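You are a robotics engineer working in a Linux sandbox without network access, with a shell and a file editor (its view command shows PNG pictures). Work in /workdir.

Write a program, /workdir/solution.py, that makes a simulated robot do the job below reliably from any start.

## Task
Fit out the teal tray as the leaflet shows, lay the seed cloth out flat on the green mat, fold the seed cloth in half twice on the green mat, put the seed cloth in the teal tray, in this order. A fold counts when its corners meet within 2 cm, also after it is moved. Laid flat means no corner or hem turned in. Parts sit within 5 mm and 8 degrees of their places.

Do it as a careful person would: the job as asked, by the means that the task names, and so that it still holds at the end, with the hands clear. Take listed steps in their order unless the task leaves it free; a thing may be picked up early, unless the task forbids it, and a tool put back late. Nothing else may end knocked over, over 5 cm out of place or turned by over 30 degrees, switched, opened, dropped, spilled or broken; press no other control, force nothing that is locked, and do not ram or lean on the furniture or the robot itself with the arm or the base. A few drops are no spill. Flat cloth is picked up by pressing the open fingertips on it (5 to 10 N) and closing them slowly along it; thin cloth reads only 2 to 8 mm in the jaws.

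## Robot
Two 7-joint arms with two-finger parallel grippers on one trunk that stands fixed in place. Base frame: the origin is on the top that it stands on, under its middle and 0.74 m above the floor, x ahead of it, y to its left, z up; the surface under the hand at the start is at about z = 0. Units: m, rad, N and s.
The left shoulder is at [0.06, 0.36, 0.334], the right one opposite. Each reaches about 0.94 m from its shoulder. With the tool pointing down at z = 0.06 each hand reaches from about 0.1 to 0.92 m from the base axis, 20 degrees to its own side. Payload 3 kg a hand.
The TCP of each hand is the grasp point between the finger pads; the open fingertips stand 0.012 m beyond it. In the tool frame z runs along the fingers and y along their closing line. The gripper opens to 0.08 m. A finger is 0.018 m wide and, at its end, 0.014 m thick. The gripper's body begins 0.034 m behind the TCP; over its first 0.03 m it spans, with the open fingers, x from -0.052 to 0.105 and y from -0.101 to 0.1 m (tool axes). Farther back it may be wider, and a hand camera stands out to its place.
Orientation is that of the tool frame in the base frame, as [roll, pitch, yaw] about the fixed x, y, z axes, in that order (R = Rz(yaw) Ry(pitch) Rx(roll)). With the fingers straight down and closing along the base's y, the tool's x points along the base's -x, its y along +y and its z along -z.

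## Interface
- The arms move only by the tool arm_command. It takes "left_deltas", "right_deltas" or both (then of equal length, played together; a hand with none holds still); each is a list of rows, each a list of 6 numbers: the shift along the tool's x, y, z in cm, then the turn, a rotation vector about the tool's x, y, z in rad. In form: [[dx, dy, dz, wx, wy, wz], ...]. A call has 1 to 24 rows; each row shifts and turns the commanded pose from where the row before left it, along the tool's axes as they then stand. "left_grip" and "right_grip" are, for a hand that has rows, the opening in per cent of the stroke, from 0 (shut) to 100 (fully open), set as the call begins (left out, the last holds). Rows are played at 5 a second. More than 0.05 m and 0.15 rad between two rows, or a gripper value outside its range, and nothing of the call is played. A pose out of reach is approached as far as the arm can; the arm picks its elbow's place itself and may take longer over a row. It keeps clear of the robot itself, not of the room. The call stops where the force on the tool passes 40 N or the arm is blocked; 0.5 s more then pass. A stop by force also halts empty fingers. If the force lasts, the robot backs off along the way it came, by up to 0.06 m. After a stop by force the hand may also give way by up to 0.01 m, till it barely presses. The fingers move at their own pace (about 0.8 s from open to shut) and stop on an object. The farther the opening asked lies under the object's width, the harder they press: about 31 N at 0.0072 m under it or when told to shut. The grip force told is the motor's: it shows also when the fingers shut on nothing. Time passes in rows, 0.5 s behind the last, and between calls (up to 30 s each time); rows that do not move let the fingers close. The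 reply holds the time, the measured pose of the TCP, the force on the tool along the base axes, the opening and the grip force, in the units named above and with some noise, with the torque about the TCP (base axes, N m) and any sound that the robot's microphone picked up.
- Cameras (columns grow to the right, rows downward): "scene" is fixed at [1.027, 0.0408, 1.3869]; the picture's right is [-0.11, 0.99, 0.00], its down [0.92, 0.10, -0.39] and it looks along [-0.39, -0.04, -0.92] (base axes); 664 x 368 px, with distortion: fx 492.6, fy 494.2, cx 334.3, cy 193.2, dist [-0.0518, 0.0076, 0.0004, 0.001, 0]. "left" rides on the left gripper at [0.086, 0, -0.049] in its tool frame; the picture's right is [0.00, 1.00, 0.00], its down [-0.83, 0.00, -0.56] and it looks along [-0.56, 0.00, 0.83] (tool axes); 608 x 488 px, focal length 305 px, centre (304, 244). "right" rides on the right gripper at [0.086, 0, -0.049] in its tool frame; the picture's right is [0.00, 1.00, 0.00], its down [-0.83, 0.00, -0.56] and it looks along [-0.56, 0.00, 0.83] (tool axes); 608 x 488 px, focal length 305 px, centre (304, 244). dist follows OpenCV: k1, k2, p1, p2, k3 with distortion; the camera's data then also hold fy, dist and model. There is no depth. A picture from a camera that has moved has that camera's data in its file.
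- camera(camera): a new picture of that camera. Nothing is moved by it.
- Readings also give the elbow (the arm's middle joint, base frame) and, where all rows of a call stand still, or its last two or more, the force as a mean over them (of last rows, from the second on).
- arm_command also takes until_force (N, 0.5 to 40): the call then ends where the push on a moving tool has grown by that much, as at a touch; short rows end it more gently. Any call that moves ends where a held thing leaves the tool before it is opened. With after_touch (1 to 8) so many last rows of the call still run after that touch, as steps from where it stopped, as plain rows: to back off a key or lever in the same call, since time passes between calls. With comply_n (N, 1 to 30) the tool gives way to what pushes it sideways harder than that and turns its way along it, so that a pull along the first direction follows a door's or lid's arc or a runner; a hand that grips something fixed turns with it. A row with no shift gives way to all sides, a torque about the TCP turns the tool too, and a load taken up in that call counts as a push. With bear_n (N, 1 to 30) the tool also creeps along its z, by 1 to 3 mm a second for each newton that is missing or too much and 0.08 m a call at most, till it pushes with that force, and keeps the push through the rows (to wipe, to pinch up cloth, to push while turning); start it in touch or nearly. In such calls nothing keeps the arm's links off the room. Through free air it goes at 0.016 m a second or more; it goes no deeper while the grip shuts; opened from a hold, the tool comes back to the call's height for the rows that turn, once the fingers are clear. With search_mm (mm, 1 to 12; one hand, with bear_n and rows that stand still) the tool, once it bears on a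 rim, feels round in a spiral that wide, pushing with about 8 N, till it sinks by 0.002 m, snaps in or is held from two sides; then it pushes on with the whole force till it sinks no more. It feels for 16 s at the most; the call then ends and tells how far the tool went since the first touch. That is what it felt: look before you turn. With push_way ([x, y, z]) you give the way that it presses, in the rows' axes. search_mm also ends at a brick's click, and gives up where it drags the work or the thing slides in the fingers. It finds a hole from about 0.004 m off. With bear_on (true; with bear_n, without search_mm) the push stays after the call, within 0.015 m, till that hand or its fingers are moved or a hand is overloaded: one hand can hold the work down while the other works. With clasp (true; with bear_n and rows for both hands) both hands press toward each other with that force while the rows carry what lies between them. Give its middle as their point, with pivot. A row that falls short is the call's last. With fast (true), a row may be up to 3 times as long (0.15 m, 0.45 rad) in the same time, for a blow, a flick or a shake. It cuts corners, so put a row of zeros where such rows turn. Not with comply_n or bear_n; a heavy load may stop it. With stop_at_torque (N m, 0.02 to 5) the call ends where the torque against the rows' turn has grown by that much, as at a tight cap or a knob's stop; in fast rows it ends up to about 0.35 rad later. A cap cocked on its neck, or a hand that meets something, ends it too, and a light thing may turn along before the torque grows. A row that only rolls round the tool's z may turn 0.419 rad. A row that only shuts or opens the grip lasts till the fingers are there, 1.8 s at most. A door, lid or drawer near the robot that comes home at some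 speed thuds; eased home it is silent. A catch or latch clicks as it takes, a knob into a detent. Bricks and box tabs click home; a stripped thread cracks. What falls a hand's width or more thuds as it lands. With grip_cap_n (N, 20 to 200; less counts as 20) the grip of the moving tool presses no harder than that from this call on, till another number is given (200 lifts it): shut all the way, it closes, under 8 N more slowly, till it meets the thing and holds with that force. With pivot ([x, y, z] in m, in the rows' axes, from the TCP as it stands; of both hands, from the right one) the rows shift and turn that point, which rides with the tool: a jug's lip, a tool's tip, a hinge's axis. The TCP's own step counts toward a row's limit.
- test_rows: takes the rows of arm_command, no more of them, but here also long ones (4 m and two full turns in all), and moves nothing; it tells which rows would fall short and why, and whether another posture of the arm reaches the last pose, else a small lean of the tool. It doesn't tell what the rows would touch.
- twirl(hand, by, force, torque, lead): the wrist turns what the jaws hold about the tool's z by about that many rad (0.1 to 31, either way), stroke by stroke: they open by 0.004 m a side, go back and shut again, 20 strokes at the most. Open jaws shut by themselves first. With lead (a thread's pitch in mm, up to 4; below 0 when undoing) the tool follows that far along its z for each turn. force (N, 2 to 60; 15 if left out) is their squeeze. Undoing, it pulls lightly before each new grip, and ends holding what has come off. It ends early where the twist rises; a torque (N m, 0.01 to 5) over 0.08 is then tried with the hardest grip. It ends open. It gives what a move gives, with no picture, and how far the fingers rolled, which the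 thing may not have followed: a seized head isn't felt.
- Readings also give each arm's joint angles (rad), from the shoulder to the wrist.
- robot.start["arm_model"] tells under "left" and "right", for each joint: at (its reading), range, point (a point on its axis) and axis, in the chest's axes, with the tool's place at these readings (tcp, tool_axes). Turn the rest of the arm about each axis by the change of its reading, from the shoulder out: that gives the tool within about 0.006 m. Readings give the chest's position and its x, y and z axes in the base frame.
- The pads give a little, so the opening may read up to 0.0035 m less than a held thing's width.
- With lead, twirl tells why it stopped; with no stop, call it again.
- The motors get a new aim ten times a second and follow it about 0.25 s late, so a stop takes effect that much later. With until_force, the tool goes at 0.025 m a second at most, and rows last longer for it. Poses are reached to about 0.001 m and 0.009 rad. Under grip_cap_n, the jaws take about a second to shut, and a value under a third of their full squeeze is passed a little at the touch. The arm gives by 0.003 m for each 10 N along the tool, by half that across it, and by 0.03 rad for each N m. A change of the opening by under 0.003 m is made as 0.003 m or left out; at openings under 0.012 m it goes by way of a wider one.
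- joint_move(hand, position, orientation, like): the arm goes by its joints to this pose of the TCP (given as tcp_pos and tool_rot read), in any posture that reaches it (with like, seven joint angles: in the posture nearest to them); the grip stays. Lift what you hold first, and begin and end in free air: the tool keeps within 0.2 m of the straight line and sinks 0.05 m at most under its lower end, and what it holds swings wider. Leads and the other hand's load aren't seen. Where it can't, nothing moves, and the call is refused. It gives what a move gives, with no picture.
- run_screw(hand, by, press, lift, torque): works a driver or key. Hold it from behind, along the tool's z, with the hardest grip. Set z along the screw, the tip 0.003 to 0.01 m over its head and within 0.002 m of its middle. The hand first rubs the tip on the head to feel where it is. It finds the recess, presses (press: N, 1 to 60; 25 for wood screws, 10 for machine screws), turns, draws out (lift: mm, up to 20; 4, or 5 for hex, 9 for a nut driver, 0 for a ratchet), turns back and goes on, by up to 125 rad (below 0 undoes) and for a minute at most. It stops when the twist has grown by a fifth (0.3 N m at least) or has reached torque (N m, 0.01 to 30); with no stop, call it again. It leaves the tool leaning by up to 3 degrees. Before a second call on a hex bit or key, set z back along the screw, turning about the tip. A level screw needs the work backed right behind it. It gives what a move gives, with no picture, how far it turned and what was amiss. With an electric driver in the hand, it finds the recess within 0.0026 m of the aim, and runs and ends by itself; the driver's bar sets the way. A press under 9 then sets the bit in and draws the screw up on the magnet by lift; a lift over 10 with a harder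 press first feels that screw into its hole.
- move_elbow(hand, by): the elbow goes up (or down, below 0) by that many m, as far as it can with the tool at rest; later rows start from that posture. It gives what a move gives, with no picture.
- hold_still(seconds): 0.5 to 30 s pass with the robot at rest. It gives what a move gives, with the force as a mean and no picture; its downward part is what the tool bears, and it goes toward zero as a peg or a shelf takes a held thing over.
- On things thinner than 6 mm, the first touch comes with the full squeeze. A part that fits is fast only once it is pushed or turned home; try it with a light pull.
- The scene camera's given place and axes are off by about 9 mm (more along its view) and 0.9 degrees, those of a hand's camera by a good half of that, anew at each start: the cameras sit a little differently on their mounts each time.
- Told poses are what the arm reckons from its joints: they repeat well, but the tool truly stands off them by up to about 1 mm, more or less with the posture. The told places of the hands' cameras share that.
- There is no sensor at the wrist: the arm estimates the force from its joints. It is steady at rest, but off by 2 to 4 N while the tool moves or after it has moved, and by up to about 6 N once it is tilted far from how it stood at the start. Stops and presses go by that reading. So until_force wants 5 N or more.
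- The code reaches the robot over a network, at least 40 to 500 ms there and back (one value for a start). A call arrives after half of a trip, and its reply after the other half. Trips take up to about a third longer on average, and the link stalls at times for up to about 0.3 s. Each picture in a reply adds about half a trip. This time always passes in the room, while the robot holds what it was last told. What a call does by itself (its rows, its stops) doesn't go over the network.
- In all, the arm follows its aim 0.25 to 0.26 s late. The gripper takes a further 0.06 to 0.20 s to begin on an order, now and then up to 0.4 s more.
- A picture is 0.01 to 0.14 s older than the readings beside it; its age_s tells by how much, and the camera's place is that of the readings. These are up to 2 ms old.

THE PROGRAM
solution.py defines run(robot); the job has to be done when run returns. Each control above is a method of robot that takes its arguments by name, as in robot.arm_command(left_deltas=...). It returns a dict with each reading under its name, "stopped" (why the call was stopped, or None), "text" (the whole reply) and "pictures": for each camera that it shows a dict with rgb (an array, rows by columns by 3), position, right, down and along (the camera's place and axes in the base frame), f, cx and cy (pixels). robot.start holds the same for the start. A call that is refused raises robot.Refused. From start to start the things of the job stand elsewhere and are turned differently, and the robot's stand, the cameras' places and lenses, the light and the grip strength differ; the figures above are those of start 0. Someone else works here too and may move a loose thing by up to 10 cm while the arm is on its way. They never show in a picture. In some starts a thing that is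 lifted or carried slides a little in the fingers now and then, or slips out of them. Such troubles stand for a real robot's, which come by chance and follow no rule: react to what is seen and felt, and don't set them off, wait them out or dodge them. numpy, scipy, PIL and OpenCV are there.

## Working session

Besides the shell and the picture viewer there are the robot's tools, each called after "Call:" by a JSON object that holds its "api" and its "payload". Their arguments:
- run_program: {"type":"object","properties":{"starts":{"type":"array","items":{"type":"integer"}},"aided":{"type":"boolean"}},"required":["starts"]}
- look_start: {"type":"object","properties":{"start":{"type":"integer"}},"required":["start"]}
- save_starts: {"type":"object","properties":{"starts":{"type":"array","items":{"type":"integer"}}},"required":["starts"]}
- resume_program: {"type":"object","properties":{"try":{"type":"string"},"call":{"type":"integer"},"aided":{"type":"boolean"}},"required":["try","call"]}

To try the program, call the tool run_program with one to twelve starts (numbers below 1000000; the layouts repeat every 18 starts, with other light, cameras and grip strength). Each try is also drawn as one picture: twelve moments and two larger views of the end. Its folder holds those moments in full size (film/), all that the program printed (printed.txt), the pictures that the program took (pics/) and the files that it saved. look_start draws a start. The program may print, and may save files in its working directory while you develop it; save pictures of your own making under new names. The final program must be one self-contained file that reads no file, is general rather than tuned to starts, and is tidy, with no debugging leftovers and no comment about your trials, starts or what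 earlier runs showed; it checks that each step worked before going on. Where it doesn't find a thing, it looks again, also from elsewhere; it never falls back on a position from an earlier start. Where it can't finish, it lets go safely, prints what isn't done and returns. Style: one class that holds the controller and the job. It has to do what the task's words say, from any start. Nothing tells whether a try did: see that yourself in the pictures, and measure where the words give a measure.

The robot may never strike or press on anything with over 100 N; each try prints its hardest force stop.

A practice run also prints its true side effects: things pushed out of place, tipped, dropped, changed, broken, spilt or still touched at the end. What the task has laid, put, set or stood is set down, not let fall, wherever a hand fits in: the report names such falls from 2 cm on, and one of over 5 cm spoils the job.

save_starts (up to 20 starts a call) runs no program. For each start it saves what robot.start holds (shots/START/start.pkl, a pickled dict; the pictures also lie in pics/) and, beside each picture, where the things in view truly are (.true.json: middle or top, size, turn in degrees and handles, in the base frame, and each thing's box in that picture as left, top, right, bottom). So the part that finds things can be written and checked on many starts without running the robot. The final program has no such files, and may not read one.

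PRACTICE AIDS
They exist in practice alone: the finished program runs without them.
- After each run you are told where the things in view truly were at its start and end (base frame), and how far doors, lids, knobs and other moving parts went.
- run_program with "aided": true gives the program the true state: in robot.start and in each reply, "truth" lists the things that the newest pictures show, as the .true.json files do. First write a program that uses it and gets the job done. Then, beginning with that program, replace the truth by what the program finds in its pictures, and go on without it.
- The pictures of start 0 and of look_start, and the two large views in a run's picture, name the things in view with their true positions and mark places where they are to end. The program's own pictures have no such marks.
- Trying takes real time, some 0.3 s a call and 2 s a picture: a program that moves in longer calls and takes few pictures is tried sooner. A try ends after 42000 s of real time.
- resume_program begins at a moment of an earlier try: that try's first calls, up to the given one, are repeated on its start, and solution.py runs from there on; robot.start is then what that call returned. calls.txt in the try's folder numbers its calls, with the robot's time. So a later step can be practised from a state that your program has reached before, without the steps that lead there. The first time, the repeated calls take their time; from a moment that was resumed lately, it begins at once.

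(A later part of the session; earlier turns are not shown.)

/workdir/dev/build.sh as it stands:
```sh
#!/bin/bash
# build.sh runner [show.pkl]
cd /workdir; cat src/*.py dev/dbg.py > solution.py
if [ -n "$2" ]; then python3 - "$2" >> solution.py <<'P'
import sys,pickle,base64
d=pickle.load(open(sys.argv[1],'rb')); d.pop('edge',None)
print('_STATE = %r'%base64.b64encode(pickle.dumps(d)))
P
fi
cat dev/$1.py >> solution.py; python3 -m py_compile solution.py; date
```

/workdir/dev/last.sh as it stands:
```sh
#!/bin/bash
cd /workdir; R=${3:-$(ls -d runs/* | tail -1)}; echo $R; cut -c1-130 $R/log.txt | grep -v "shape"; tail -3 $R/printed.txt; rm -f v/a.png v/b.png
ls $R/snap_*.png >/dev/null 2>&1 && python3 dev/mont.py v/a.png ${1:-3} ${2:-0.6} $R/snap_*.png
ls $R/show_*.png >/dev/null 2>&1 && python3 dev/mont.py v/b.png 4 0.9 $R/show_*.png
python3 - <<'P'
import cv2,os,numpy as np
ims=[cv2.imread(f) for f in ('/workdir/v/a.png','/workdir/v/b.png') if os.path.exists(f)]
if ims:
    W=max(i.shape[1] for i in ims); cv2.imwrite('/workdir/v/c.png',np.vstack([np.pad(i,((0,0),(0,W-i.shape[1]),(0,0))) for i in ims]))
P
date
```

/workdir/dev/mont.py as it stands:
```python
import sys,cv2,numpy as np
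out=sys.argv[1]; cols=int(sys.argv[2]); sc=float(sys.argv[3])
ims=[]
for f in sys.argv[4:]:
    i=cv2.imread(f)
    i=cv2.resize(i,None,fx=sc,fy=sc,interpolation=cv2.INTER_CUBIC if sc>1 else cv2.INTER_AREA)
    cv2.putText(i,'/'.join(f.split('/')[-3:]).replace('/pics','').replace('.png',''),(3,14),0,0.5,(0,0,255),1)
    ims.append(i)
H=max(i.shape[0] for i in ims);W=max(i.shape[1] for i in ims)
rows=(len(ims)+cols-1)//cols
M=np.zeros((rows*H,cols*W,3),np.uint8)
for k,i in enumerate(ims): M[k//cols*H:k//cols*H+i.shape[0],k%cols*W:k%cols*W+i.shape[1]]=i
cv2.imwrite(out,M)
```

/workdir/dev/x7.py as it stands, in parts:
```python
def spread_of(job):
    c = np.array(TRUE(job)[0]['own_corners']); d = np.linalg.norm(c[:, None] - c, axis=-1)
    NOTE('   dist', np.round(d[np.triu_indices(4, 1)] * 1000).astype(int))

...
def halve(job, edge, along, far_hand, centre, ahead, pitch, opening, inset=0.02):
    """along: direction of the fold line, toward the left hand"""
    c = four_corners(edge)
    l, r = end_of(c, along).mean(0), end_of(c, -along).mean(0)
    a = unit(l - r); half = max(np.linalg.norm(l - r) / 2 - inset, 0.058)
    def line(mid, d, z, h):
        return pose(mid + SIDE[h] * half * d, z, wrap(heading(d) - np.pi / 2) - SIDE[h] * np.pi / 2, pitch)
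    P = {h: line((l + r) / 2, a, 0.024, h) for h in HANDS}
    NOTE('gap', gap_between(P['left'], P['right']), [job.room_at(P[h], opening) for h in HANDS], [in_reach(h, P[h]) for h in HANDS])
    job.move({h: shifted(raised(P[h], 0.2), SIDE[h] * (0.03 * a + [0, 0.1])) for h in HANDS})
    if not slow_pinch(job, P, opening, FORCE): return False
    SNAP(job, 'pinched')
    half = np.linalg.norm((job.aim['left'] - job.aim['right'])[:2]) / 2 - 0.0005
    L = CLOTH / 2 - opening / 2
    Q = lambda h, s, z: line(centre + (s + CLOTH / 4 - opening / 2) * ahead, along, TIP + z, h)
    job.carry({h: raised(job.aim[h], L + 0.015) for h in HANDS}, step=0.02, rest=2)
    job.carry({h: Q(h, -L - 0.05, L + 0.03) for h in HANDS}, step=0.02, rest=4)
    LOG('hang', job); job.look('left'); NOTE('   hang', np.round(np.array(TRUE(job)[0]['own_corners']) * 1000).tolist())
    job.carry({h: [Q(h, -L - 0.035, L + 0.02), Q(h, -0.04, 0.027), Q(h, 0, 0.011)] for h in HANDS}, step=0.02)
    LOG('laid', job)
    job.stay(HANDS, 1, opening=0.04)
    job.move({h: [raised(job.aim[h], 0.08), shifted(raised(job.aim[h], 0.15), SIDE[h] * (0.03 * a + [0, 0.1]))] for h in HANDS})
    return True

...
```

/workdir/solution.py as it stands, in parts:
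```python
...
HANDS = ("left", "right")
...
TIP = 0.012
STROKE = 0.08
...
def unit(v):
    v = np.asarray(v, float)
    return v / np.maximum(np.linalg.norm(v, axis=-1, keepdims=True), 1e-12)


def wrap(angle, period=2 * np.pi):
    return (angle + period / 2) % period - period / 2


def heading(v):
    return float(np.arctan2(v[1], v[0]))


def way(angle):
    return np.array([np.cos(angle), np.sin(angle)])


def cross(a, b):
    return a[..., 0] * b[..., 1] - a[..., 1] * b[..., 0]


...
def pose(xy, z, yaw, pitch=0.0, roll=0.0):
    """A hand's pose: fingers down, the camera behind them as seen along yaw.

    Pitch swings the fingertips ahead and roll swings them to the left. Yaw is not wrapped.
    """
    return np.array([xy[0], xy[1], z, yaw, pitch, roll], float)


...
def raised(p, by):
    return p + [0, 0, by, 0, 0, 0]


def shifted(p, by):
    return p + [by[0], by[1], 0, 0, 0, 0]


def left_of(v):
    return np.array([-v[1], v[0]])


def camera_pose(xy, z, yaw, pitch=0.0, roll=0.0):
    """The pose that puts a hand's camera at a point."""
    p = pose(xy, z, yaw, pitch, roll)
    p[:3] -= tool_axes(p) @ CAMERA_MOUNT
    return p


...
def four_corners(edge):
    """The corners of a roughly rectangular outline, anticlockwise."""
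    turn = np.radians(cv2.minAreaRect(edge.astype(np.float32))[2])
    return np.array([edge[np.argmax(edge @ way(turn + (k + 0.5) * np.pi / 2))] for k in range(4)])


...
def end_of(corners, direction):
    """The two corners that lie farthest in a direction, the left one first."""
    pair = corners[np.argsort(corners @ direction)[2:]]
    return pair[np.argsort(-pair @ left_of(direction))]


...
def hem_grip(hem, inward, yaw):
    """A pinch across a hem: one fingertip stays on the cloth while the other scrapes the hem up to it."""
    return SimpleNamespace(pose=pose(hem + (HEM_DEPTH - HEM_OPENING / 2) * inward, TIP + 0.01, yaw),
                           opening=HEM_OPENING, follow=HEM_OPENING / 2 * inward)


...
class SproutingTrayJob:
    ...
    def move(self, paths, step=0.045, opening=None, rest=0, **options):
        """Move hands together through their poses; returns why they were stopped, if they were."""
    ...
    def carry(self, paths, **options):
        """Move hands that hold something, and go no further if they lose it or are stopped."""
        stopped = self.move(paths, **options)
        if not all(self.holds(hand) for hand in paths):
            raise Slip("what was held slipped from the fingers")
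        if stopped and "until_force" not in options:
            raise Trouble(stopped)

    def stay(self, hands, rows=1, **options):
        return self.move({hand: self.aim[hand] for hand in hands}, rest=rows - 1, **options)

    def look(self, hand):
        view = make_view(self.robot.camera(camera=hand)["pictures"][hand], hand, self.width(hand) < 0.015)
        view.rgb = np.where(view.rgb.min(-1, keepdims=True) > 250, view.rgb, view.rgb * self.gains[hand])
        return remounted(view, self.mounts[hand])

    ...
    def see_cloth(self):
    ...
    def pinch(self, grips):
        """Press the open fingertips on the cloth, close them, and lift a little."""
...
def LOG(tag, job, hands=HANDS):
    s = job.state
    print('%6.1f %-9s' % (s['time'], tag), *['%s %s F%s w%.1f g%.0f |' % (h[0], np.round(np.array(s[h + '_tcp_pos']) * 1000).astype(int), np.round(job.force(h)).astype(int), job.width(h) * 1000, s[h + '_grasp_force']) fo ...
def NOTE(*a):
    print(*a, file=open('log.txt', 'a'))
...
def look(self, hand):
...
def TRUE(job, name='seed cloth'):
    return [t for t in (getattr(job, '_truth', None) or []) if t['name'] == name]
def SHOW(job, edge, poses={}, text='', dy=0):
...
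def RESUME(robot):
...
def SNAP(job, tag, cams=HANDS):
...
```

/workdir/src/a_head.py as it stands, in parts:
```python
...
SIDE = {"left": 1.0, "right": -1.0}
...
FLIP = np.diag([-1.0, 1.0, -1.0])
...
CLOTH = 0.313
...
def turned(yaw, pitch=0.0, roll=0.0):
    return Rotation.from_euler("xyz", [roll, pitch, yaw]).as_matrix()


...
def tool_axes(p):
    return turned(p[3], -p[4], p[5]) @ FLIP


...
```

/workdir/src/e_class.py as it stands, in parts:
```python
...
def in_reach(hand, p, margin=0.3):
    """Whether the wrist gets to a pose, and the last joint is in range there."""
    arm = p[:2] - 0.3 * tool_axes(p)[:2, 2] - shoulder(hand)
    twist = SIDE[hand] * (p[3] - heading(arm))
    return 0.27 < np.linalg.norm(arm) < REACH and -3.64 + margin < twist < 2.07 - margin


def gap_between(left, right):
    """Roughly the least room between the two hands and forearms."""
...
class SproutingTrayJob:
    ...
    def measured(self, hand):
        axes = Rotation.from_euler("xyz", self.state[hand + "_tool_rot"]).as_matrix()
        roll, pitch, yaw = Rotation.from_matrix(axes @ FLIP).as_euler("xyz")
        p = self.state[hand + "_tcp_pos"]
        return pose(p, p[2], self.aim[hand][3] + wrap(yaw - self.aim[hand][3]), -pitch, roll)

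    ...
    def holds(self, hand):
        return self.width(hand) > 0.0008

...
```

```bash
cd /workdir && dev/last.sh 3 0.6; cp v/c.png v/c1.png; echo "FORCE, PITCH, OPEN = 15, 0.1, 0.04" >> solution.py
```

```text
runs/021_start10
gap 0.010910699363856316 [np.float64(0.10622561098059312), np.float64(0.07350925163630351)] [np.True_, np.True_]
 186.5 pressed   l [571  57  17] F[ 0 -2  2] w40.0 g0 | r [457  56  17] F[-1 -2  4] w40.0 g0 |  rt30
   roll [np.float64(-0.0006), np.float64(0.0006)] [array([-0.05,  0.05, -0.19]), array([ 0.02, -0.11,  0.22])]
 196.1 pinch     l [570  56  16] F[-1 -1  9] w3.1 g28 | r [458  56  16] F[1 0 8] w4.6 g28 |  rt103
 197.2 lifted    l [569  57  24] F[-2 -2  1] w3.1 g28 | r [457  55  24] F[-1  0 -2] w4.6 g28 |  rt112
   snap 1 pinched [[436, 194, 6], [436, -82, 3], [436, -83, 1], [439, 195, 4]] 0.46 0.026
 203.8 hang      l [596 -72 174] F[-2 -2  0] w3.1 g28 | r [484 -74 174] F[ 1 -2  0] w4.6 g28 |  rt165
   hang [[465.0, -64.0, 21.0], [467.0, -86.0, 22.0], [470.0, -75.0, 18.0], [470.0, -65.0, 20.0]]
 208.0 laid      l [596 114  20] F[-2 -4  3] w3.3 g28 | r [484 112  20] F[ 2 -3  2] w4.6 g28 |  rt196
   corners [[463, -20, 1], [475, -45, 2], [471, -43, 1], [467, -25, 1]] 0.26 0.024
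show 1  area 0.25 open 0.26
   dist [28 24  6  5 22 18]
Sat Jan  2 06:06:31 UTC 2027
```

Call:
{"api": "resume_program", "payload": {"try": "019_start10", "call": 101, "aided": true}}

```text
start 10: the program ran to its end; ended at 197 s after 14 calls; force stops 0; side effects: none; picture: runs/022_start10/film.png
truly, at the start (base frame, m): teal tray middle [0.533, 0.38, 0.016], turned 90.0 degrees; bamboo lath middle [0.497, -0.38, 0.006], turned -90.0 degrees; bamboo lath middle [0.56, -0.287, 0.022], turned 90.0 degrees; bamboo lath middle [0.56, -0.233, 0.022], turned 90.0 degrees; bamboo lath middle [0.326, -0.303, 0.006], turned -13.0 degrees; white seed label middle [0.391, -0.23, 0.049], turned 90.0 degrees; seed cloth middle [0.478, 0.079, 0.027], its own corners [[0.579, 0.058, 0.011], [0.503, 0.089, 0.001], [0.398, 0.093, 0.001], [0.481, 0.034, 0.029]], 14% lying open; teal tray top [0.54, 0.38, 0.016], turned 90.0 degrees; parts board middle [0.53, -0.26, 0.014], turned 90.0 degrees
truly, at the end (base frame, m): teal tray middle [0.533, 0.38, 0.016], turned 90.0 degrees; bamboo lath middle [0.497, -0.38, 0.006], turned -90.0 degrees; bamboo lath middle [0.56, -0.287, 0.022], turned 90.0 degrees; bamboo lath middle [0.56, -0.233, 0.022], turned 90.0 degrees; bamboo lath middle [0.326, -0.303, 0.006], turned -13.0 degrees; white seed label middle [0.391, -0.23, 0.049], turned 90.0 degrees; seed cloth middle [0.511, 0.059, 0.003], its own corners [[0.437, 0.214, 0.006], [0.437, -0.098, 0.003], [0.436, -0.099, 0.001], [0.441, 0.215, 0.004]], 51% lying open; green mat top [0.51, 0.055, 0.0], turned 90.0 degrees; teal tray top [0.54, 0.38, 0.016], turned 90.0 degrees; leaflet middle [0.183, 0.067, 0.133], turned 87.0 degrees; parts board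 middle [0.53, -0.26, 0.014], turned 90.0 degrees
```

```bash
cd /workdir && dev/last.sh 3 0.6; python3 dev/mont.py v/d.png 2 1 v/c1.png v/c.png
```

```text
runs/022_start10
gap -0.02181024100428411 [np.float64(0.10708752171235152), np.float64(0.07989214927435576)] [np.True_, np.True_]
 187.8 pressed   l [574  72  69] F[-1 -1  2] w40.0 g0 | r [455  46  48] F[ 1 -1  0] w39.8 g0 |  rt18
   roll [np.float64(-0.0036), np.float64(-0.0066)] [array([ 0.06,  0.1 , -0.02]), array([-0.1 , -0.13,  0.  ])]
 195.5 pinch     l [572  73  36] F[-1 -2  2] w0.0 g22 | r [458  46  16] F[-1 -2  6] w0.0 g22 |  rt32
 196.8 lifted    l [571  72  48] F[ 0 -2 -1] w0.0 g22 | r [458  45  23] F[-2 -2 -3] w0.0 g22 |  rt37
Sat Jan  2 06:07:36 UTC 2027
```

View /workdir/v/d.png

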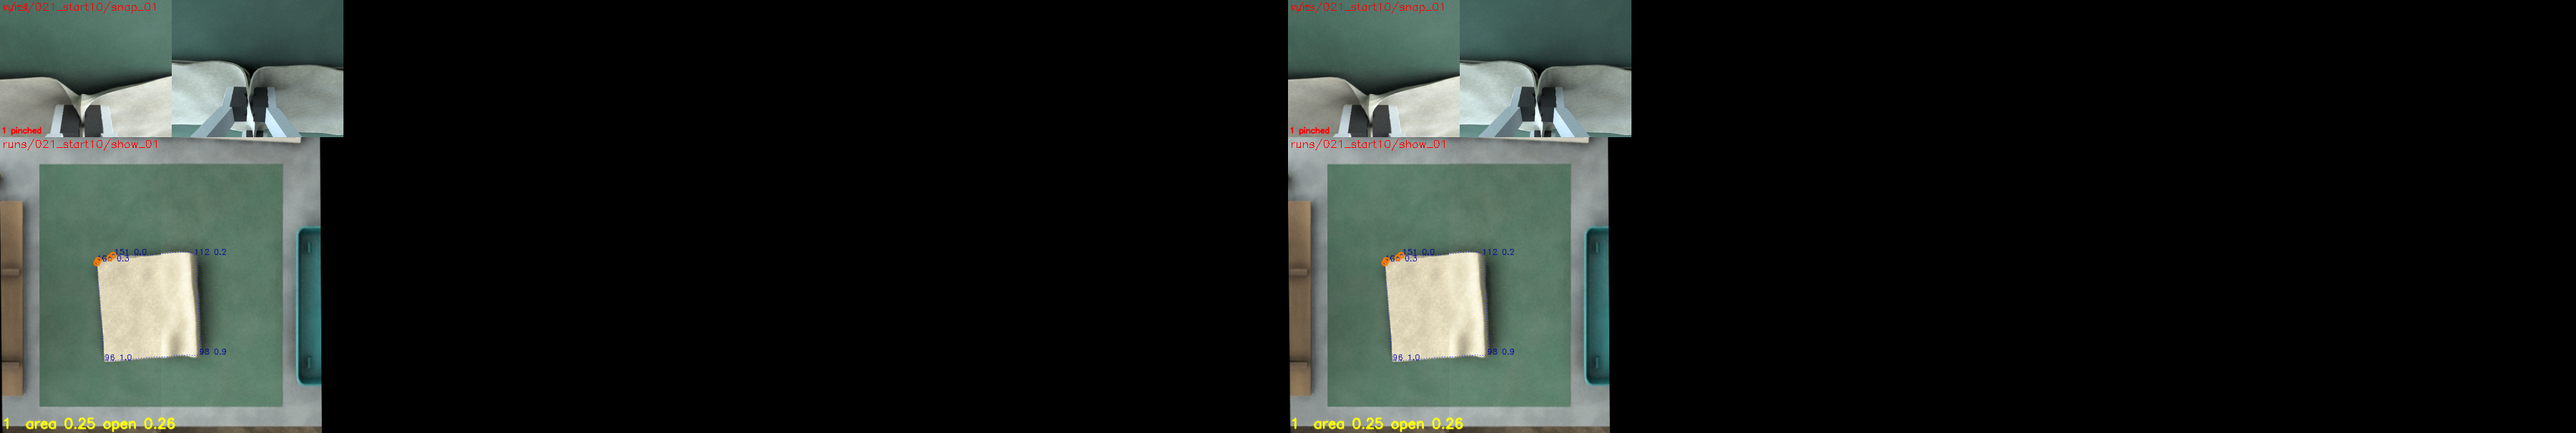

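```bash
cd /workdir && python3 - <<'P'
s=open('dev/x7.py').read()
s=s.replace("Q(h, 0, 0.011)]","Q(h, -0.005, 0.015)]")
s=s.replace("    job.stay(HANDS, 1, opening=0.04)\n","""    job.look('left'); NOTE('   held', np.round(np.array(TRUE(job)[0]['own_corners']) * 1000).tolist())
    job.move({h: Q(h, 0.004, 0.015) for h in HANDS}, opening=0.018, rest=2); SNAP(job, 'open')
    job.move({h: Q(h, 0.04, 0.016) for h in HANDS}, step=0.012); SNAP(job, 'swept')
""")
s+='''
    c = four_corners(edge); h = 'left'
    sp = end_of(c, way(np.pi / 2)); a = unit(sp[1] - sp[0]); inward = -left_of(a)
    g = hem_grip(sp.mean(0), inward, wrap(heading(a), np.pi) - np.pi)
    g.pose[2] += 0.004
    ok = job.pinch({h: g}); SNAP(job, 'spine', ['left', 'scene'])
    ahead = way(job.tray[2] + np.pi / 2); T = lambda s, z: pose(job.tray[:2] + s * ahead, TIP + z, job.tray[2] - np.pi)
    job.carry({h: [shifted(raised(job.aim[h], 0.04), 0.03 * ahead), T(-0.16, 0.075), T(-0.05, 0.075)]}, step=0.02); SNAP(job, 'over', ['left', 'scene'])
    job.carry({h: [T(0.01, 0.055), T(0.045, 0.016)]}, step=0.015); SNAP(job, 'in', ['left', 'scene'])
    job.move({h: T(0.054, 0.016)}, opening=0.018, rest=2)
    job.move({h: [T(0.085, 0.017), T(0.085, 0.1)]}, step=0.012)
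    job.move({'left': camera_pose(job.tray[:2] + [0, 0.15], 0.35, -np.pi / 2)}, opening=STROKE)
    job.look('left'); job._views = job._views[-1:] * 2; SHOW(job, None, {}, 'end', 0.25); spread_of(job)
'''
open('dev/x7.py','w').write(s)
P
dev/build.sh x7 runs/019_start10/show_02.pkl; echo "FORCE, PITCH, OPEN = 10, 0.2, 0.04" >> solution.py
```

```text
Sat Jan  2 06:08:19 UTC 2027
```

Call:
{"api": "resume_program", "payload": {"try": "019_start10", "call": 101, "aided": true}}

```text
start 10: the program ran to its end; ended at 249 s after 48 calls; force stops 0; side effects: none; picture: runs/023_start10/film.png
truly, at the start (base frame, m): teal tray middle [0.533, 0.38, 0.016], turned 90.0 degrees; bamboo lath middle [0.497, -0.38, 0.006], turned -90.0 degrees; bamboo lath middle [0.56, -0.287, 0.022], turned 90.0 degrees; bamboo lath middle [0.56, -0.233, 0.022], turned 90.0 degrees; bamboo lath middle [0.326, -0.303, 0.006], turned -13.0 degrees; white seed label middle [0.391, -0.23, 0.049], turned 90.0 degrees; seed cloth middle [0.478, 0.079, 0.027], its own corners [[0.579, 0.058, 0.011], [0.503, 0.089, 0.001], [0.398, 0.093, 0.001], [0.481, 0.034, 0.029]], 14% lying open; teal tray top [0.54, 0.38, 0.016], turned 90.0 degrees; parts board middle [0.53, -0.26, 0.014], turned 90.0 degrees
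truly, at the end (base frame, m): teal tray middle [0.533, 0.38, 0.016], turned 90.0 degrees; bamboo lath middle [0.497, -0.38, 0.006], turned -90.0 degrees; bamboo lath middle [0.56, -0.287, 0.022], turned 90.0 degrees; bamboo lath middle [0.56, -0.233, 0.022], turned 90.0 degrees; bamboo lath middle [0.326, -0.303, 0.006], turned -13.0 degrees; white seed label middle [0.391, -0.23, 0.049], turned 90.0 degrees; seed cloth middle [0.537, 0.401, 0.009], its own corners [[0.463, 0.33, 0.005], [0.462, 0.337, 0.016], [0.459, 0.323, 0.015], [0.466, 0.325, 0.005]], 26% lying open; green mat top [0.51, 0.055, 0.0], turned 90.0 degrees; teal tray top [0.54, 0.38, 0.016], turned 90.0 degrees; parts board middle [0.53, -0.26, 0.014], turned 90.0 degrees
```

```bash
cd /workdir && dev/last.sh 3 0.6
```

```text
runs/023_start10
gap 0.009474406841780608 [np.float64(0.10707167531588395), np.float64(0.07357837904963864)] [np.True_, np.True_]
 186.3 pressed   l [570  57  16] F[-1 -1  4] w40.0 g0 | r [457  56  17] F[-1 -2  5] w39.8 g0 |  rt22
   roll [np.float64(0.0004), np.float64(-0.0016)] [array([ 0.03,  0.  , -0.04]), array([-0.01,  0.06,  0.09])]
 198.7 pinch     l [570  56  16] F[-1 -2 11] w6.2 g4 | r [458  57  16] F[ 0  0 10] w4.6 g28 |  rt73
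 200.5 lifted    l [569  57  22] F[-2 -2 -1] w4.2 g28 | r [457  55  22] F[ 1 -1 -1] w4.6 g27 |  rt81
   snap 1 pinched [[436, 195, 6], [439, -83, 3], [438, -84, 1], [439, 196, 4]] 0.45 0.025
 207.1 hang      l [596 -72 173] F[-2 -1  0] w4.2 g28 | r [483 -74 173] F[ 0 -1 -2] w4.6 g28 |  rt111
   hang [[468.0, -58.0, 20.0], [470.0, -85.0, 21.0], [473.0, -68.0, 17.0], [472.0, -58.0, 20.0]]
 211.3 laid      l [595 109  25] F[-2 -5  8] w4.6 g28 | r [483 107  20] F[ 1 -2  1] w4.6 g28 |  rt132
   held [[462.0, -1.0, 1.0], [468.0, -37.0, 2.0], [465.0, -35.0, 1.0], [470.0, -19.0, 1.0]]
   snap 2 open [[462, 2, 1], [467, -33, 2], [464, -31, 1], [469, -15, 1]] 0.26 0.025
   snap 3 swept [[464, 28, 1], [473, -7, 2], [469, -5, 1], [472, 11, 1]] 0.26 0.026
   corners [[464, 28, 1], [473, -7, 2], [470, -6, 1], [472, 11, 1]] 0.26 0.029
show 1  area 0.25 open 0.26
   dist [36 35 19  3 18 17]
 229.4 pressed   l [539 140  16] F[-1 -2  4] w43.8 g0 | r [ 461 -325  299] F[ 1 -1 -1] w80.1 g0 |  rt184
 231.0 pinch     l [541 117  22] F[ 0  1 14] w3.7 g28 | r [ 460 -325  299] F[ 1 -1 -1] w80.1 g0 |  rt192
 232.2 lifted    l [540 118  29] F[-1 -1  1] w3.3 g28 | r [ 461 -325  299] F[ 1 -1 -1] w80.1 g0 |  rt198
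   snap 4 spine [[456, 31, 1], [462, -3, 3], [458, -3, 1], [462, 14, 1]] 0.24 0.044
   snap 5 over [[464, 247, 5], [465, 231, 5], [460, 235, 1], [468, 246, 2]] 0.19 0.099
   snap 6 in [[463, 307, 5], [463, 300, 16], [457, 298, 14], [466, 302, 5]] 0.23 0.044
   corners [[463, 330, 5], [462, 337, 16], [459, 323, 15], [466, 325, 5]] 0.26 0.026
show 2 end open 0.26
   dist [13 13  6 14 17 12]
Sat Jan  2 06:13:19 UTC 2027
```

View /workdir/v/c.png

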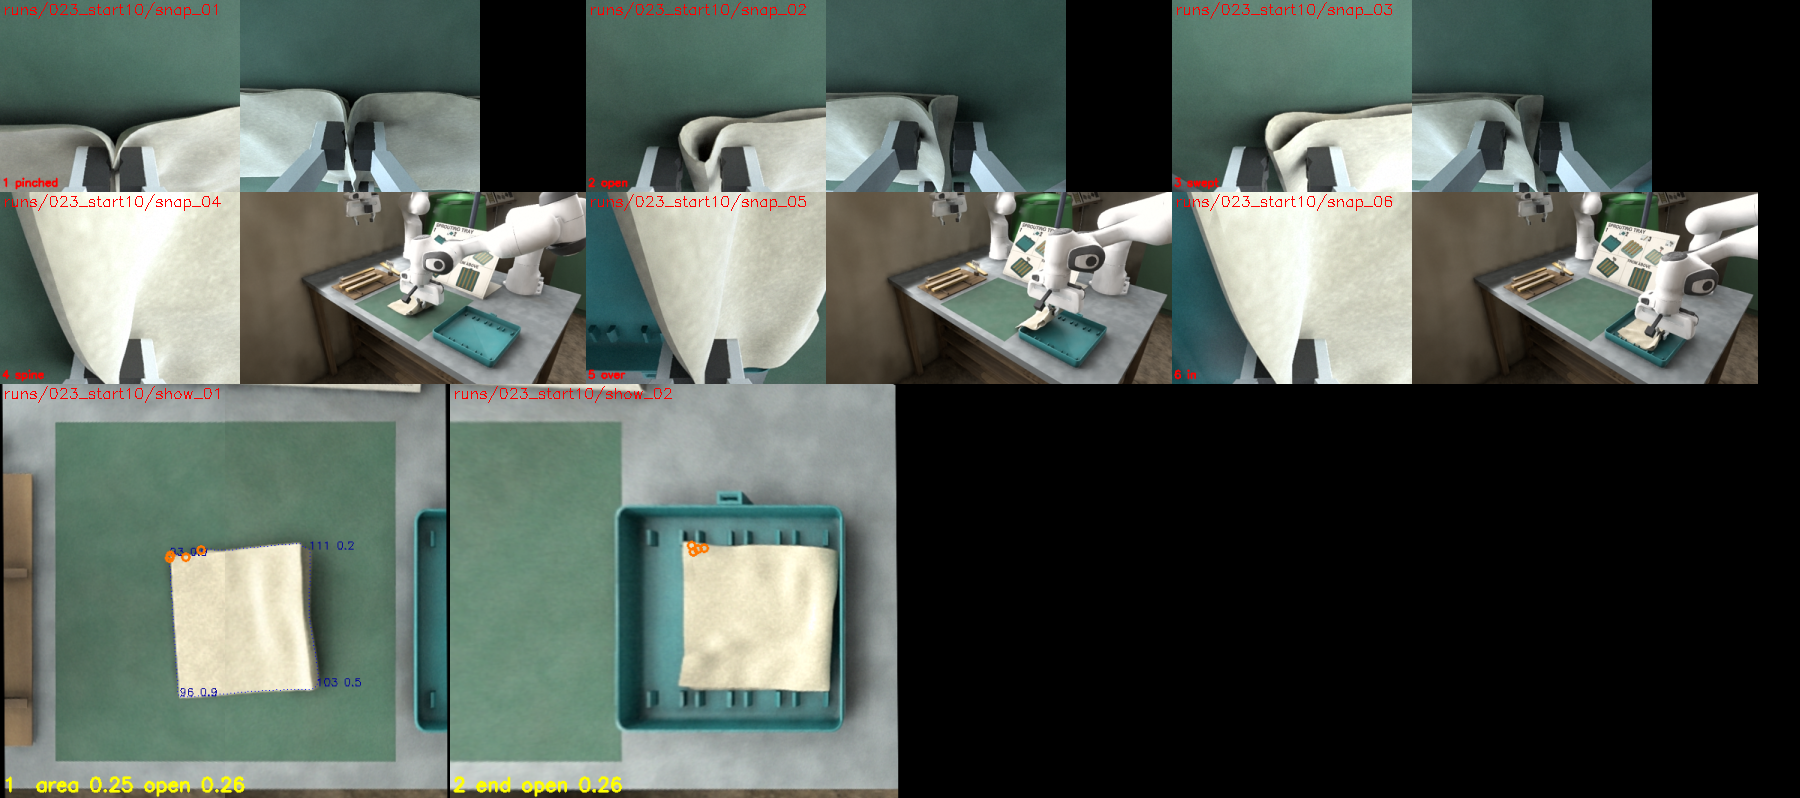

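```bash
cd /workdir && python3 - <<'P'
s=open('dev/x7.py').read()
a=s.index("    job.carry({h: [Q(h, -L - 0.035"); b=s.index("    job.move({h: [raised(job.aim[h], 0.08)")
s=s[:a]+'''    def C(tag): job.look('left'); NOTE('  ', tag, np.round(np.array(TRUE(job)[0]['own_corners']) * 1000).astype(int).tolist(), TRUE(job)[0]['top_z'])
    def R(h, s, z, r):
        p = Q(h, s, z); p[5] = -r * np.sign(cross(way(p[3]), ahead)); return p
    job.carry({h: [R(h, -L - 0.035, L + 0.02, 0), R(h, -0.08, 0.075, ROLL * 0.7)] for h in HANDS}, step=0.02); C('75')
    job.carry({h: R(h, -0.045, 0.048, ROLL) for h in HANDS}, step=0.02); C('48')
    job.carry({h: R(h, -0.005, LOW, ROLL) for h in HANDS}, step=0.02); C('low')
    LOG('laid', job); SNAP(job, 'laid', ['right', 'scene'])
    job.move({h: R(h, 0.0, LOW, ROLL) for h in HANDS}, opening=0.03, rest=2); SNAP(job, 'open')
    job.move({h: R(h, 0.03, LOW + 0.04, ROLL) for h in HANDS}, step=0.02); C('away')
'''+s[b:]
s=s[:s.index("    c = four_corners(edge); h = 'left'")]
open('dev/x8.py','w').write(s)
P
dev/build.sh x8 runs/019_start10/show_02.pkl; echo "FORCE, PITCH, OPEN, ROLL, LOW = 10, 0.22, 0.04, 0.55, 0.036" >> solution.py
```

```text
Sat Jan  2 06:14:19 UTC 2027
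```

Call:
{"api": "resume_program", "payload": {"try": "019_start10", "call": 101, "aided": true}}

```text
start 10: the program crashed; ended at 204 s after 17 calls; force stops 0; side effects: seed cloth is still touched; picture: runs/024_start10/film.png
truly, at the start (base frame, m): teal tray middle [0.533, 0.38, 0.016], turned 90.0 degrees; bamboo lath middle [0.497, -0.38, 0.006], turned -90.0 degrees; bamboo lath middle [0.56, -0.287, 0.022], turned 90.0 degrees; bamboo lath middle [0.56, -0.233, 0.022], turned 90.0 degrees; bamboo lath middle [0.326, -0.303, 0.006], turned -13.0 degrees; white seed label middle [0.391, -0.23, 0.049], turned 90.0 degrees; seed cloth middle [0.478, 0.079, 0.027], its own corners [[0.579, 0.058, 0.011], [0.503, 0.089, 0.001], [0.398, 0.093, 0.001], [0.481, 0.034, 0.029]], 14% lying open; teal tray top [0.54, 0.38, 0.016], turned 90.0 degrees; parts board middle [0.53, -0.26, 0.014], turned 90.0 degrees
truly, at the end (base frame, m): teal tray middle [0.533, 0.38, 0.016], turned 90.0 degrees; bamboo lath middle [0.497, -0.38, 0.006], turned -90.0 degrees; bamboo lath middle [0.56, -0.287, 0.022], turned 90.0 degrees; bamboo lath middle [0.56, -0.233, 0.022], turned 90.0 degrees; bamboo lath middle [0.326, -0.303, 0.006], turned -13.0 degrees; white seed label middle [0.391, -0.23, 0.049], turned 90.0 degrees; seed cloth middle [0.513, 0.054, 0.072], its own corners [[0.442, 0.074, 0.001], [0.442, 0.051, 0.003], [0.439, 0.06, 0.001], [0.447, 0.068, 0.001]], 7% lying open; green mat top [0.51, 0.055, 0.0], turned 90.0 degrees; teal tray top [0.54, 0.38, 0.016], turned 90.0 degrees; leaflet middle [0.183, 0.067, 0.133], turned 87.0 degrees; parts board middle [0.53, -0.26, 0.014], turned 90.0 degrees
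Traceback (most recent call last):
  File "solution.py", line 1013, in run
    if not halve(job, edge, way(0), 'left', job.mat[:2] + [0.03, 0], way(np.pi / 2), PITCH, OPEN): return
           ~~~~~^^^^^^^^^^^^^^^^^^^^^^^^^^^^^^^^^^^^^^^^^^^^^^^^^^^^^^^^^^^^^^^^^^^^^^^^^^^^^^^^^
  File "solution.py", line 995, in halve
    job.carry({h: raised(job.aim[h], L + 0.015) for h in HANDS}, step=0.02, rest=2)
    ~~~~~~~~~^^^^^^^^^^^^^^^^^^^^^^^^^^^^^^^^^^^^^^^^^^^^^^^^^^^^^^^^^^^^^^^^^^^^^^
  File "solution.py", line 570, in carry
    raise Trouble(stopped)
<run_path>.Trouble: stopped in row 9 (left hand): the arm was blocked (arm near the other arm); the commanded pose is now the measured one
```

```bash
cd /workdir && dev/last.sh 3 0.6
```

```text
runs/024_start10
gap 0.01571436793271129 [np.float64(0.10706944147855975), np.float64(0.07242552957269988)] [np.True_, np.True_]
 186.2 pressed   l [570  56  16] F[-1 -1  6] w40.0 g0 | r [457  56  17] F[-2 -3  5] w39.8 g0 |  rt24
   roll [np.float64(0.0016), np.float64(0.0016)] [array([ 0.24,  0.07, -0.08]), array([ 0.16, -0.12,  0.19])]
 199.8 pinch     l [570  57  16] F[-2 -2 10] w4.2 g28 | r [457  57  17] F[-3 -1  9] w6.8 g10 |  rt113
 200.9 lifted    l [568  57  23] F[-1 -1 -1] w4.2 g28 | r [457  55  22] F[-1 -2 -2] w6.6 g8 |  rt121
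   snap 1 pinched [[437, 195, 6], [439, -85, 3], [439, -85, 1], [440, 197, 4]] 0.45 0.027
  File "solution.py", line 570, in carry
    raise Trouble(stopped)
<run_path>.Trouble: stopped in row 9 (left hand): the arm was blocked (arm near the other arm); the commanded pose is now the measured one
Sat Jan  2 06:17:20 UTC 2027
```

View /workdir/v/c.png

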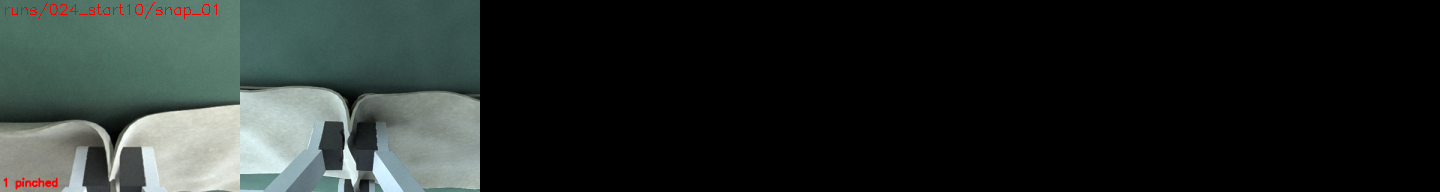

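```bash
cd /workdir && cat src/a_head.py src/b_vision.py src/d_cloth_vision.py src/e_class.py > /tmp/m.py && python3 - <<'P'
import sys; sys.path.insert(0,'/tmp')
from m import *
for yc in (-0.095,0.055):
  for deg in (0,-30,-45,-60,-90):
    th=np.radians(deg); a=way(th+np.pi/2); out=[]
    for pitch in (0.1,0.2):
      for s,z,roll in ((0,0.016,0),(0.13,0.18,0),(-0.06,0.05,0.55)):
        P=[pose(np.array([0.51,yc])+SIDE[h]*0.058*a+s*way(th),z,th-SIDE[h]*np.pi/2,pitch,SIDE[h]*roll) for h in HANDS]
        out.append('%4.0f%s'%(gap_between(*P)*1000,'' if all(in_reach(h,p) for h,p in zip(HANDS,P)) else '!'))
    print(yc,deg,out)
P
```

```text
-0.095 0 ['  14', '  14', '  11', '  23', '  23', '  15']
-0.095 -30 ['  14', '  14', '  11', '  23', '  23', '  15']
-0.095 -45 ['  14', '  14', '  11', '  23', '  23', '  15']
-0.095 -60 ['  14', '  14', '  11', '  23', '  23!', '  15']
-0.095 -90 ['   1', '  14!', ' -37', '  23', '  23!', ' -12']
0.055 0 ['  14', '  14', '  11', '  23', '  23', '  15']
0.055 -30 ['  14', '  14', '  11', '  23', '  23', '  15']
0.055 -45 ['  14', '  14', '  11', '  23', '  23', '  15']
0.055 -60 ['  14', '  14', '  -2', '  23', '  23', '  15']
0.055 -90 [' -21', '  -1', ' -60', '  10', '  23', ' -35']
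```

```bash
cd /workdir && python3 - <<'P'
s=open('src/a_head.py').read()
s=s.replace('''    return turned(p[3], -p[4], p[5]) @ FLIP''','''    return Rotation.from_euler("yxz", [-p[4], p[5], p[3]]).as_matrix() @ FLIP''')
open('src/a_head.py','w').write(s)
s=open('src/e_class.py').read()
s=s.replace('''roll, pitch, yaw = Rotation.from_matrix(axes @ FLIP).as_euler("xyz")''','''pitch, roll, yaw = Rotation.from_matrix(axes @ FLIP).as_euler("yxz")''')
open('src/e_class.py','w').write(s)
P
cat > dev/x9.py <<'P'

def spread_of(job):
    c = np.array(TRUE(job)[0]['own_corners']); d = np.linalg.norm(c[:, None] - c, axis=-1)
    NOTE('   dist', np.round(d[np.triu_indices(4, 1)] * 1000).astype(int))
def C(job, tag): job.look('left'); NOTE('  ', tag, np.round(np.array(TRUE(job)[0]['own_corners']) * 1000).astype(int).tolist(), TRUE(job)[0]['top_z']); spread_of(job)

def slow_pinch(job, P, opening, force=8):
    hands = list(P)
    job.move({h: [raised(P[h], 0.12), raised(P[h], 0.025)] for h in hands}, opening=opening)
    job.move(P, step=0.013); job.stay(hands, 5, bear_n=force); LOG('pressed', job)
    for k in range(1, 5): job.stay(hands, 1, opening=opening - 0.004 * k, bear_n=force)
    job.stay(hands, 3, opening=0.0, bear_n=force); LOG('pinch', job)
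    job.move({h: raised(job.aim[h], 0.012) for h in hands}, opening=0.0, rest=1); LOG('lifted', job)
    return all(job.holds(h) for h in hands)

def halve(job, edge, facing, lay, sign, centre, pitch, opening, roll, low):
    c = four_corners(edge); along = way(facing + np.pi / 2)
    l, r = end_of(c, along).mean(0), end_of(c, -along).mean(0)
    facing = heading(l - r) - np.pi / 2; half = max(np.linalg.norm(l - r) / 2 - 0.02, 0.058)
    def line(mid, th, z, r=0, extra=0):
        return {h: pose(mid + SIDE[h] * (half + extra) * way(th + np.pi / 2), z, th - SIDE[h] * np.pi / 2, pitch, -SIDE[h] * sign * r) for h in HANDS}
    def go(*stops, **k): job.carry({h: [s[h] for s in stops] for h in HANDS}, **k)
    job.move(line((l + r) / 2, facing, 0.22, 0, 0.05))
    if not slow_pinch(job, line((l + r) / 2, facing, 0.024), opening, 9): return False
    SNAP(job, 'pinched')
    half = np.linalg.norm((job.aim['left'] - job.aim['right'])[:2]) / 2
    L = CLOTH / 2 - opening / 2
    Q = lambda s, z, r=0: line(centre + sign * (s + CLOTH / 4 - opening / 2) * way(lay), lay, TIP + z, r)
    go(line((l + r) / 2, facing, TIP + L + 0.015), step=0.02, rest=2)
    go(Q(-L - 0.05, L + 0.03), step=0.02, rest=4); C(job, 'hang')
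    go(Q(-L - 0.035, L + 0.02), Q(-0.08, 0.075, 0.7 * roll), Q(-0.045, 0.048, roll), step=0.02); C(job, '48')
    go(Q(-0.005, low, roll), step=0.02); C(job, 'low')
    LOG('laid', job); SNAP(job, 'laid', ['right', 'scene'])
    job.move(Q(0, low, roll), opening=0.03, rest=2); SNAP(job, 'open')
    job.move({h: [Q(0.025, low + 0.04, roll)[h], line(centre, lay, 0.2, 0, 0.05)[h]] for h in HANDS}, step=0.03)
    return True

def run(robot):
    job = RESUME(robot)
    edge = job.see_cloth()
    if FIRST:
        if not halve(job, edge, 0, np.pi / 4, 1, job.mat[:2] + [0.01, 0], 0.0, 0.04, ROLL, LOW): return
        edge = job.see_cloth(); SHOW(job, edge); spread_of(job)
    if not halve(job, edge, -np.pi / 4, -np.pi / 4, -1, job.mat[:2] + [0.01, 0], 0.15, 0.04, ROLL, LOW): return
    edge = job.see_cloth(); SHOW(job, edge); spread_of(job)
P
dev/build.sh x9 runs/015_start10/show_05.pkl; echo "FIRST, ROLL, LOW = 1, 0.55, 0.036" >> solution.py
```

```text
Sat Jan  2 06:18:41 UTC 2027
```

Call:
{"api": "resume_program", "payload": {"try": "015_start10", "call": 74, "aided": true}}

```text
start 10: the program crashed; ended at 168 s after 22 calls; force stops 1, the hardest at 45 N; side effects: seed cloth is still touched; picture: runs/025_start10/film.png
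truly, at the start (base frame, m): teal tray middle [0.533, 0.38, 0.016], turned 90.0 degrees; bamboo lath middle [0.497, -0.38, 0.006], turned -90.0 degrees; bamboo lath middle [0.56, -0.287, 0.022], turned 90.0 degrees; bamboo lath middle [0.56, -0.233, 0.022], turned 90.0 degrees; bamboo lath middle [0.326, -0.303, 0.006], turned -13.0 degrees; white seed label middle [0.391, -0.23, 0.049], turned 90.0 degrees; seed cloth middle [0.478, 0.079, 0.027], its own corners [[0.579, 0.058, 0.011], [0.503, 0.089, 0.001], [0.398, 0.093, 0.001], [0.481, 0.034, 0.029]], 14% lying open; teal tray top [0.54, 0.38, 0.016], turned 90.0 degrees; parts board middle [0.53, -0.26, 0.014], turned 90.0 degrees
truly, at the end (base frame, m): teal tray middle [0.533, 0.38, 0.016], turned 90.0 degrees; bamboo lath middle [0.497, -0.38, 0.006], turned -90.0 degrees; bamboo lath middle [0.56, -0.287, 0.022], turned 90.0 degrees; bamboo lath middle [0.56, -0.233, 0.022], turned 90.0 degrees; bamboo lath middle [0.326, -0.303, 0.006], turned -13.0 degrees; white seed label middle [0.391, -0.23, 0.049], turned 90.0 degrees; seed cloth middle [0.506, 0.045, 0.009], its own corners [[0.346, 0.1, 0.006], [0.566, -0.118, 0.003], [0.565, -0.118, 0.001], [0.348, 0.106, 0.004]], 47% lying open; teal tray top [0.54, 0.38, 0.016], turned 90.0 degrees; parts board middle [0.53, -0.26, 0.014], turned 90.0 degrees; leaflet middle [0.183, 0.067, 0.133], turned 87.0 degrees; parts board middle [0.333, 0.305, -0.359], turned 90.0 degrees
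Traceback (most recent call last):
  File "solution.py", line 1005, in run
    if not halve(job, edge, 0, np.pi / 4, 1, job.mat[:2] + [0.01, 0], 0.0, 0.04, ROLL, LOW): return
           ~~~~~^^^^^^^^^^^^^^^^^^^^^^^^^^^^^^^^^^^^^^^^^^^^^^^^^^^^^^^^^^^^^^^^^^^^^^^^^^^
  File "solution.py", line 995, in halve
    go(Q(-0.005, low, roll), step=0.02); C(job, 'low')
    ~~^^^^^^^^^^^^^^^^^^^^^^^^^^^^^^^^^
  File "solution.py", line 985, in go
    def go(*stops, **k): job.carry({h: [s[h] for s in stops] for h in HANDS}, **k)
                         ~~~~~~~~~^^^^^^^^^^^^^^^^^^^^^^^^^^^^^^^^^^^^^^^^^^^^^^^^
  File "solution.py", line 570, in carry
    raise Trouble(stopped)
<run_path>.Trouble: stopped in row 3 (left hand): the force on the tool passed its limit at 45 N (the readings are from after the stop); the commanded pose is now the measured one
```

```bash
cd /workdir && dev/last.sh 3 0.6
```

```text
runs/025_start10
 142.8 pressed   l [540 197  16] F[ 0 -2  2] w39.6 g0 | r [557 -67  14] F[-1 -1  6] w39.8 g0 |  rt17
 154.2 pinch     l [540 197  14] F[-1  0  9] w2.2 g28 | r [557 -67  14] F[1 0 9] w3.1 g4 |  rt67
 155.4 lifted    l [539 196  22] F[ 0 -1  0] w2.2 g28 | r [556 -68  22] F[ 1 -1 -2] w3.1 g3 |  rt72
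   snap 1 pinched [[399, 213, 3], [420, -99, 1], [697, -82, 8], [678, 232, 1]] 0.89 0.025
   hang [[315, 71, 22], [540, -143, 23], [550, -135, 23], [317, 72, 21]] 0.179
   dist [311 313   2  13 310 312]
   48 [[329, 84, 6], [543, -130, 1], [566, -111, 1], [336, 95, 4]] 0.059
   dist [303 307  13  30 306 309]
  File "solution.py", line 570, in carry
    raise Trouble(stopped)
<run_path>.Trouble: stopped in row 3 (left hand): the force on the tool passed its limit at 45 N (the readings are from after the stop); the commanded pose is now the measured one
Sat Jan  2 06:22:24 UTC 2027
```

View /workdir/v/c.png

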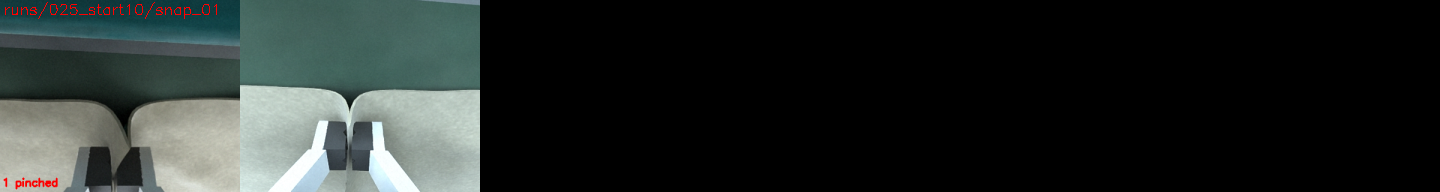

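```bash
cd /workdir && sed -i 's/0.0, 0.04, ROLL, LOW): return/0.0, 0.04, 0.0, 0.008): return/' dev/x9.py && dev/build.sh x9 runs/015_start10/show_05.pkl; echo "FIRST, ROLL, LOW = 1, 0.55, 0.036" >> solution.py
```

```text
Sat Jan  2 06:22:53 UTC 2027
```

Call:
{"api": "resume_program", "payload": {"try": "015_start10", "call": 74, "aided": true}}

```text
start 10: the program crashed; ended at 207 s after 48 calls; force stops 0; side effects: seed cloth is still touched; picture: runs/026_start10/film.png
truly, at the start (base frame, m): teal tray middle [0.533, 0.38, 0.016], turned 90.0 degrees; bamboo lath middle [0.497, -0.38, 0.006], turned -90.0 degrees; bamboo lath middle [0.56, -0.287, 0.022], turned 90.0 degrees; bamboo lath middle [0.56, -0.233, 0.022], turned 90.0 degrees; bamboo lath middle [0.326, -0.303, 0.006], turned -13.0 degrees; white seed label middle [0.391, -0.23, 0.049], turned 90.0 degrees; seed cloth middle [0.478, 0.079, 0.027], its own corners [[0.579, 0.058, 0.011], [0.503, 0.089, 0.001], [0.398, 0.093, 0.001], [0.481, 0.034, 0.029]], 14% lying open; teal tray top [0.54, 0.38, 0.016], turned 90.0 degrees; parts board middle [0.53, -0.26, 0.014], turned 90.0 degrees
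truly, at the end (base frame, m): teal tray middle [0.533, 0.38, 0.016], turned 90.0 degrees; bamboo lath middle [0.497, -0.38, 0.006], turned -90.0 degrees; bamboo lath middle [0.56, -0.287, 0.022], turned 90.0 degrees; bamboo lath middle [0.56, -0.233, 0.022], turned 90.0 degrees; bamboo lath middle [0.326, -0.303, 0.006], turned -13.0 degrees; white seed label middle [0.391, -0.23, 0.049], turned 90.0 degrees; seed cloth middle [0.555, 0.023, 0.022], its own corners [[0.523, -0.051, 0.001], [0.562, -0.083, 0.002], [0.557, -0.081, 0.001], [0.538, -0.051, 0.001]], 21% lying open; green mat top [0.51, 0.055, 0.0], turned 90.0 degrees; teal tray top [0.54, 0.38, 0.016], turned 90.0 degrees; parts board middle [0.53, -0.26, 0.014], turned 90.0 degrees; leaflet middle [0.183, 0.067, 0.133], turned 87.0 degrees
Traceback (most recent call last):
  File "solution.py", line 1007, in run
    if not halve(job, edge, -np.pi / 4, -np.pi / 4, -1, job.mat[:2] + [0.01, 0], 0.15, 0.04, ROLL, LOW): return
           ~~~~~^^^^^^^^^^^^^^^^^^^^^^^^^^^^^^^^^^^^^^^^^^^^^^^^^^^^^^^^^^^^^^^^^^^^^^^^^^^^^^^^^^^^^^^
  File "solution.py", line 994, in halve
    go(Q(-L - 0.035, L + 0.02), Q(-0.08, 0.075, 0.7 * roll), Q(-0.045, 0.048, roll), step=0.02); C(job, '48')
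    ~~^^^^^^^^^^^^^^^^^^^^^^^^^^^^^^^^^^^^^^^^^^^^^^^^^^^^^^^^^^^^^^^^^^^^^^^^^^^^^^^^^^^^^^^^^
  File "solution.py", line 985, in go
    def go(*stops, **k): job.carry({h: [s[h] for s in stops] for h in HANDS}, **k)
                         ~~~~~~~~~^^^^^^^^^^^^^^^^^^^^^^^^^^^^^^^^^^^^^^^^^^^^^^^^
  File "solution.py", line 570, in carry
    raise Trouble(stopped)
<run_path>.Trouble: stopped in row 11 (left hand): the arm was blocked (arm near the other arm); the commanded pose is now the measured one
```

```bash
cd /workdir && dev/last.sh 3 0.6; grep camera $(ls -d runs/* | tail -1)/calls.txt | tail -22 | tr '\n' ' '
```

```text
runs/026_start10
 142.9 pressed   l [540 197  14] F[-1 -1  2] w39.6 g0 | r [557 -67  14] F[-1 -1  6] w40.0 g0 |  rt27
 157.1 pinch     l [540 196  14] F[-1 -3  9] w2.2 g28 | r [557 -67  14] F[ 0 -1  9] w3.3 g3 |  rt103
 158.8 lifted    l [540 196  21] F[-1 -1  1] w2.2 g28 | r [556 -68  22] F[ 2  0 -2] w2.4 g28 |  rt112
   snap 1 pinched [[401, 214, 3], [419, -98, 1], [696, -82, 7], [676, 233, 1]] 0.89 0.025
   hang [[313, 70, 23], [543, -138, 22], [550, -134, 22], [316, 74, 22]] 0.179
   dist [310 313   5   8 311 313]
   48 [[332, 88, 5], [548, -126, 1], [570, -107, 1], [338, 98, 4]] 0.061
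   dist [304 308  12  29 307 310]
   low [[346, 104, 6], [566, -118, 2], [568, -116, 1], [348, 109, 4]] 0.021
   dist [313 313   6   3 315 315]
 171.5 laid      l [463 186  18] F[-2 -2  2] w2.2 g28 | r [650  -1  18] F[ 1 -3  0] w2.4 g28 |  rt189
   snap 2 laid [[346, 104, 6], [566, -118, 2], [568, -116, 1], [348, 109, 4]] 0.49 0.021
   snap 3 open [[348, 106, 6], [567, -116, 2], [569, -115, 1], [350, 111, 4]] 0.51 0.015
   corners [[348, 106, 6], [567, -116, 2], [569, -115, 1], [350, 111, 4]] 0.51 0.015
show 1  area 0.50 open 0.51
   dist [312 313   6   2 314 315]
 187.6 pressed   l [550  90  16] F[-1 -1  5] w39.6 g0 | r [469   8  16] F[-1 -3  6] w40.0 g0 |  rt238
 195.6 pinch     l [550  89  15] F[-1 -1 10] w3.5 g28 | r [470   9  16] F[ 0 -2  9] w4.0 g28 |  rt282
 196.8 lifted    l [549  90  23] F[-1 -2 -2] w3.5 g28 | r [469   8  23] F[ 0 -3 -3] w3.7 g28 |  rt292
   snap 4 pinched [[360, 95, 6], [556, -103, 2], [558, -102, 1], [362, 100, 4]] 0.46 0.028
   hang [[550, -75, 22], [571, -96, 20], [566, -84, 16], [555, -70, 20]] 0.179
   dist [30 19  7 14 31 18]
  File "solution.py", line 570, in carry
    raise Trouble(stopped)
<run_path>.Trouble: stopped in row 11 (left hand): the arm was blocked (arm near the other arm); the commanded pose is now the measured one
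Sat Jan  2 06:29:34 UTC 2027
54 99.9 s camera 55 100.4 s camera 67 123.8 s camera 68 124.2 s camera 73 132.5 s camera 74 132.9 s camera 77 135.5 s camera 78 136.0 s camera 89 159.1 s camera 90 159.4 s camera 93 166.6 s camera 95 170.0 s camera 97 171.8 s camera 98 172.2 s camera 99 172.6 s camera 101 174.4 s camera 102 174.8 s camera 105 179.9 s camera 106 180.2 s camera 117 197.1 s camera 118 197.4 s camera 121 203.5 s camera 
```

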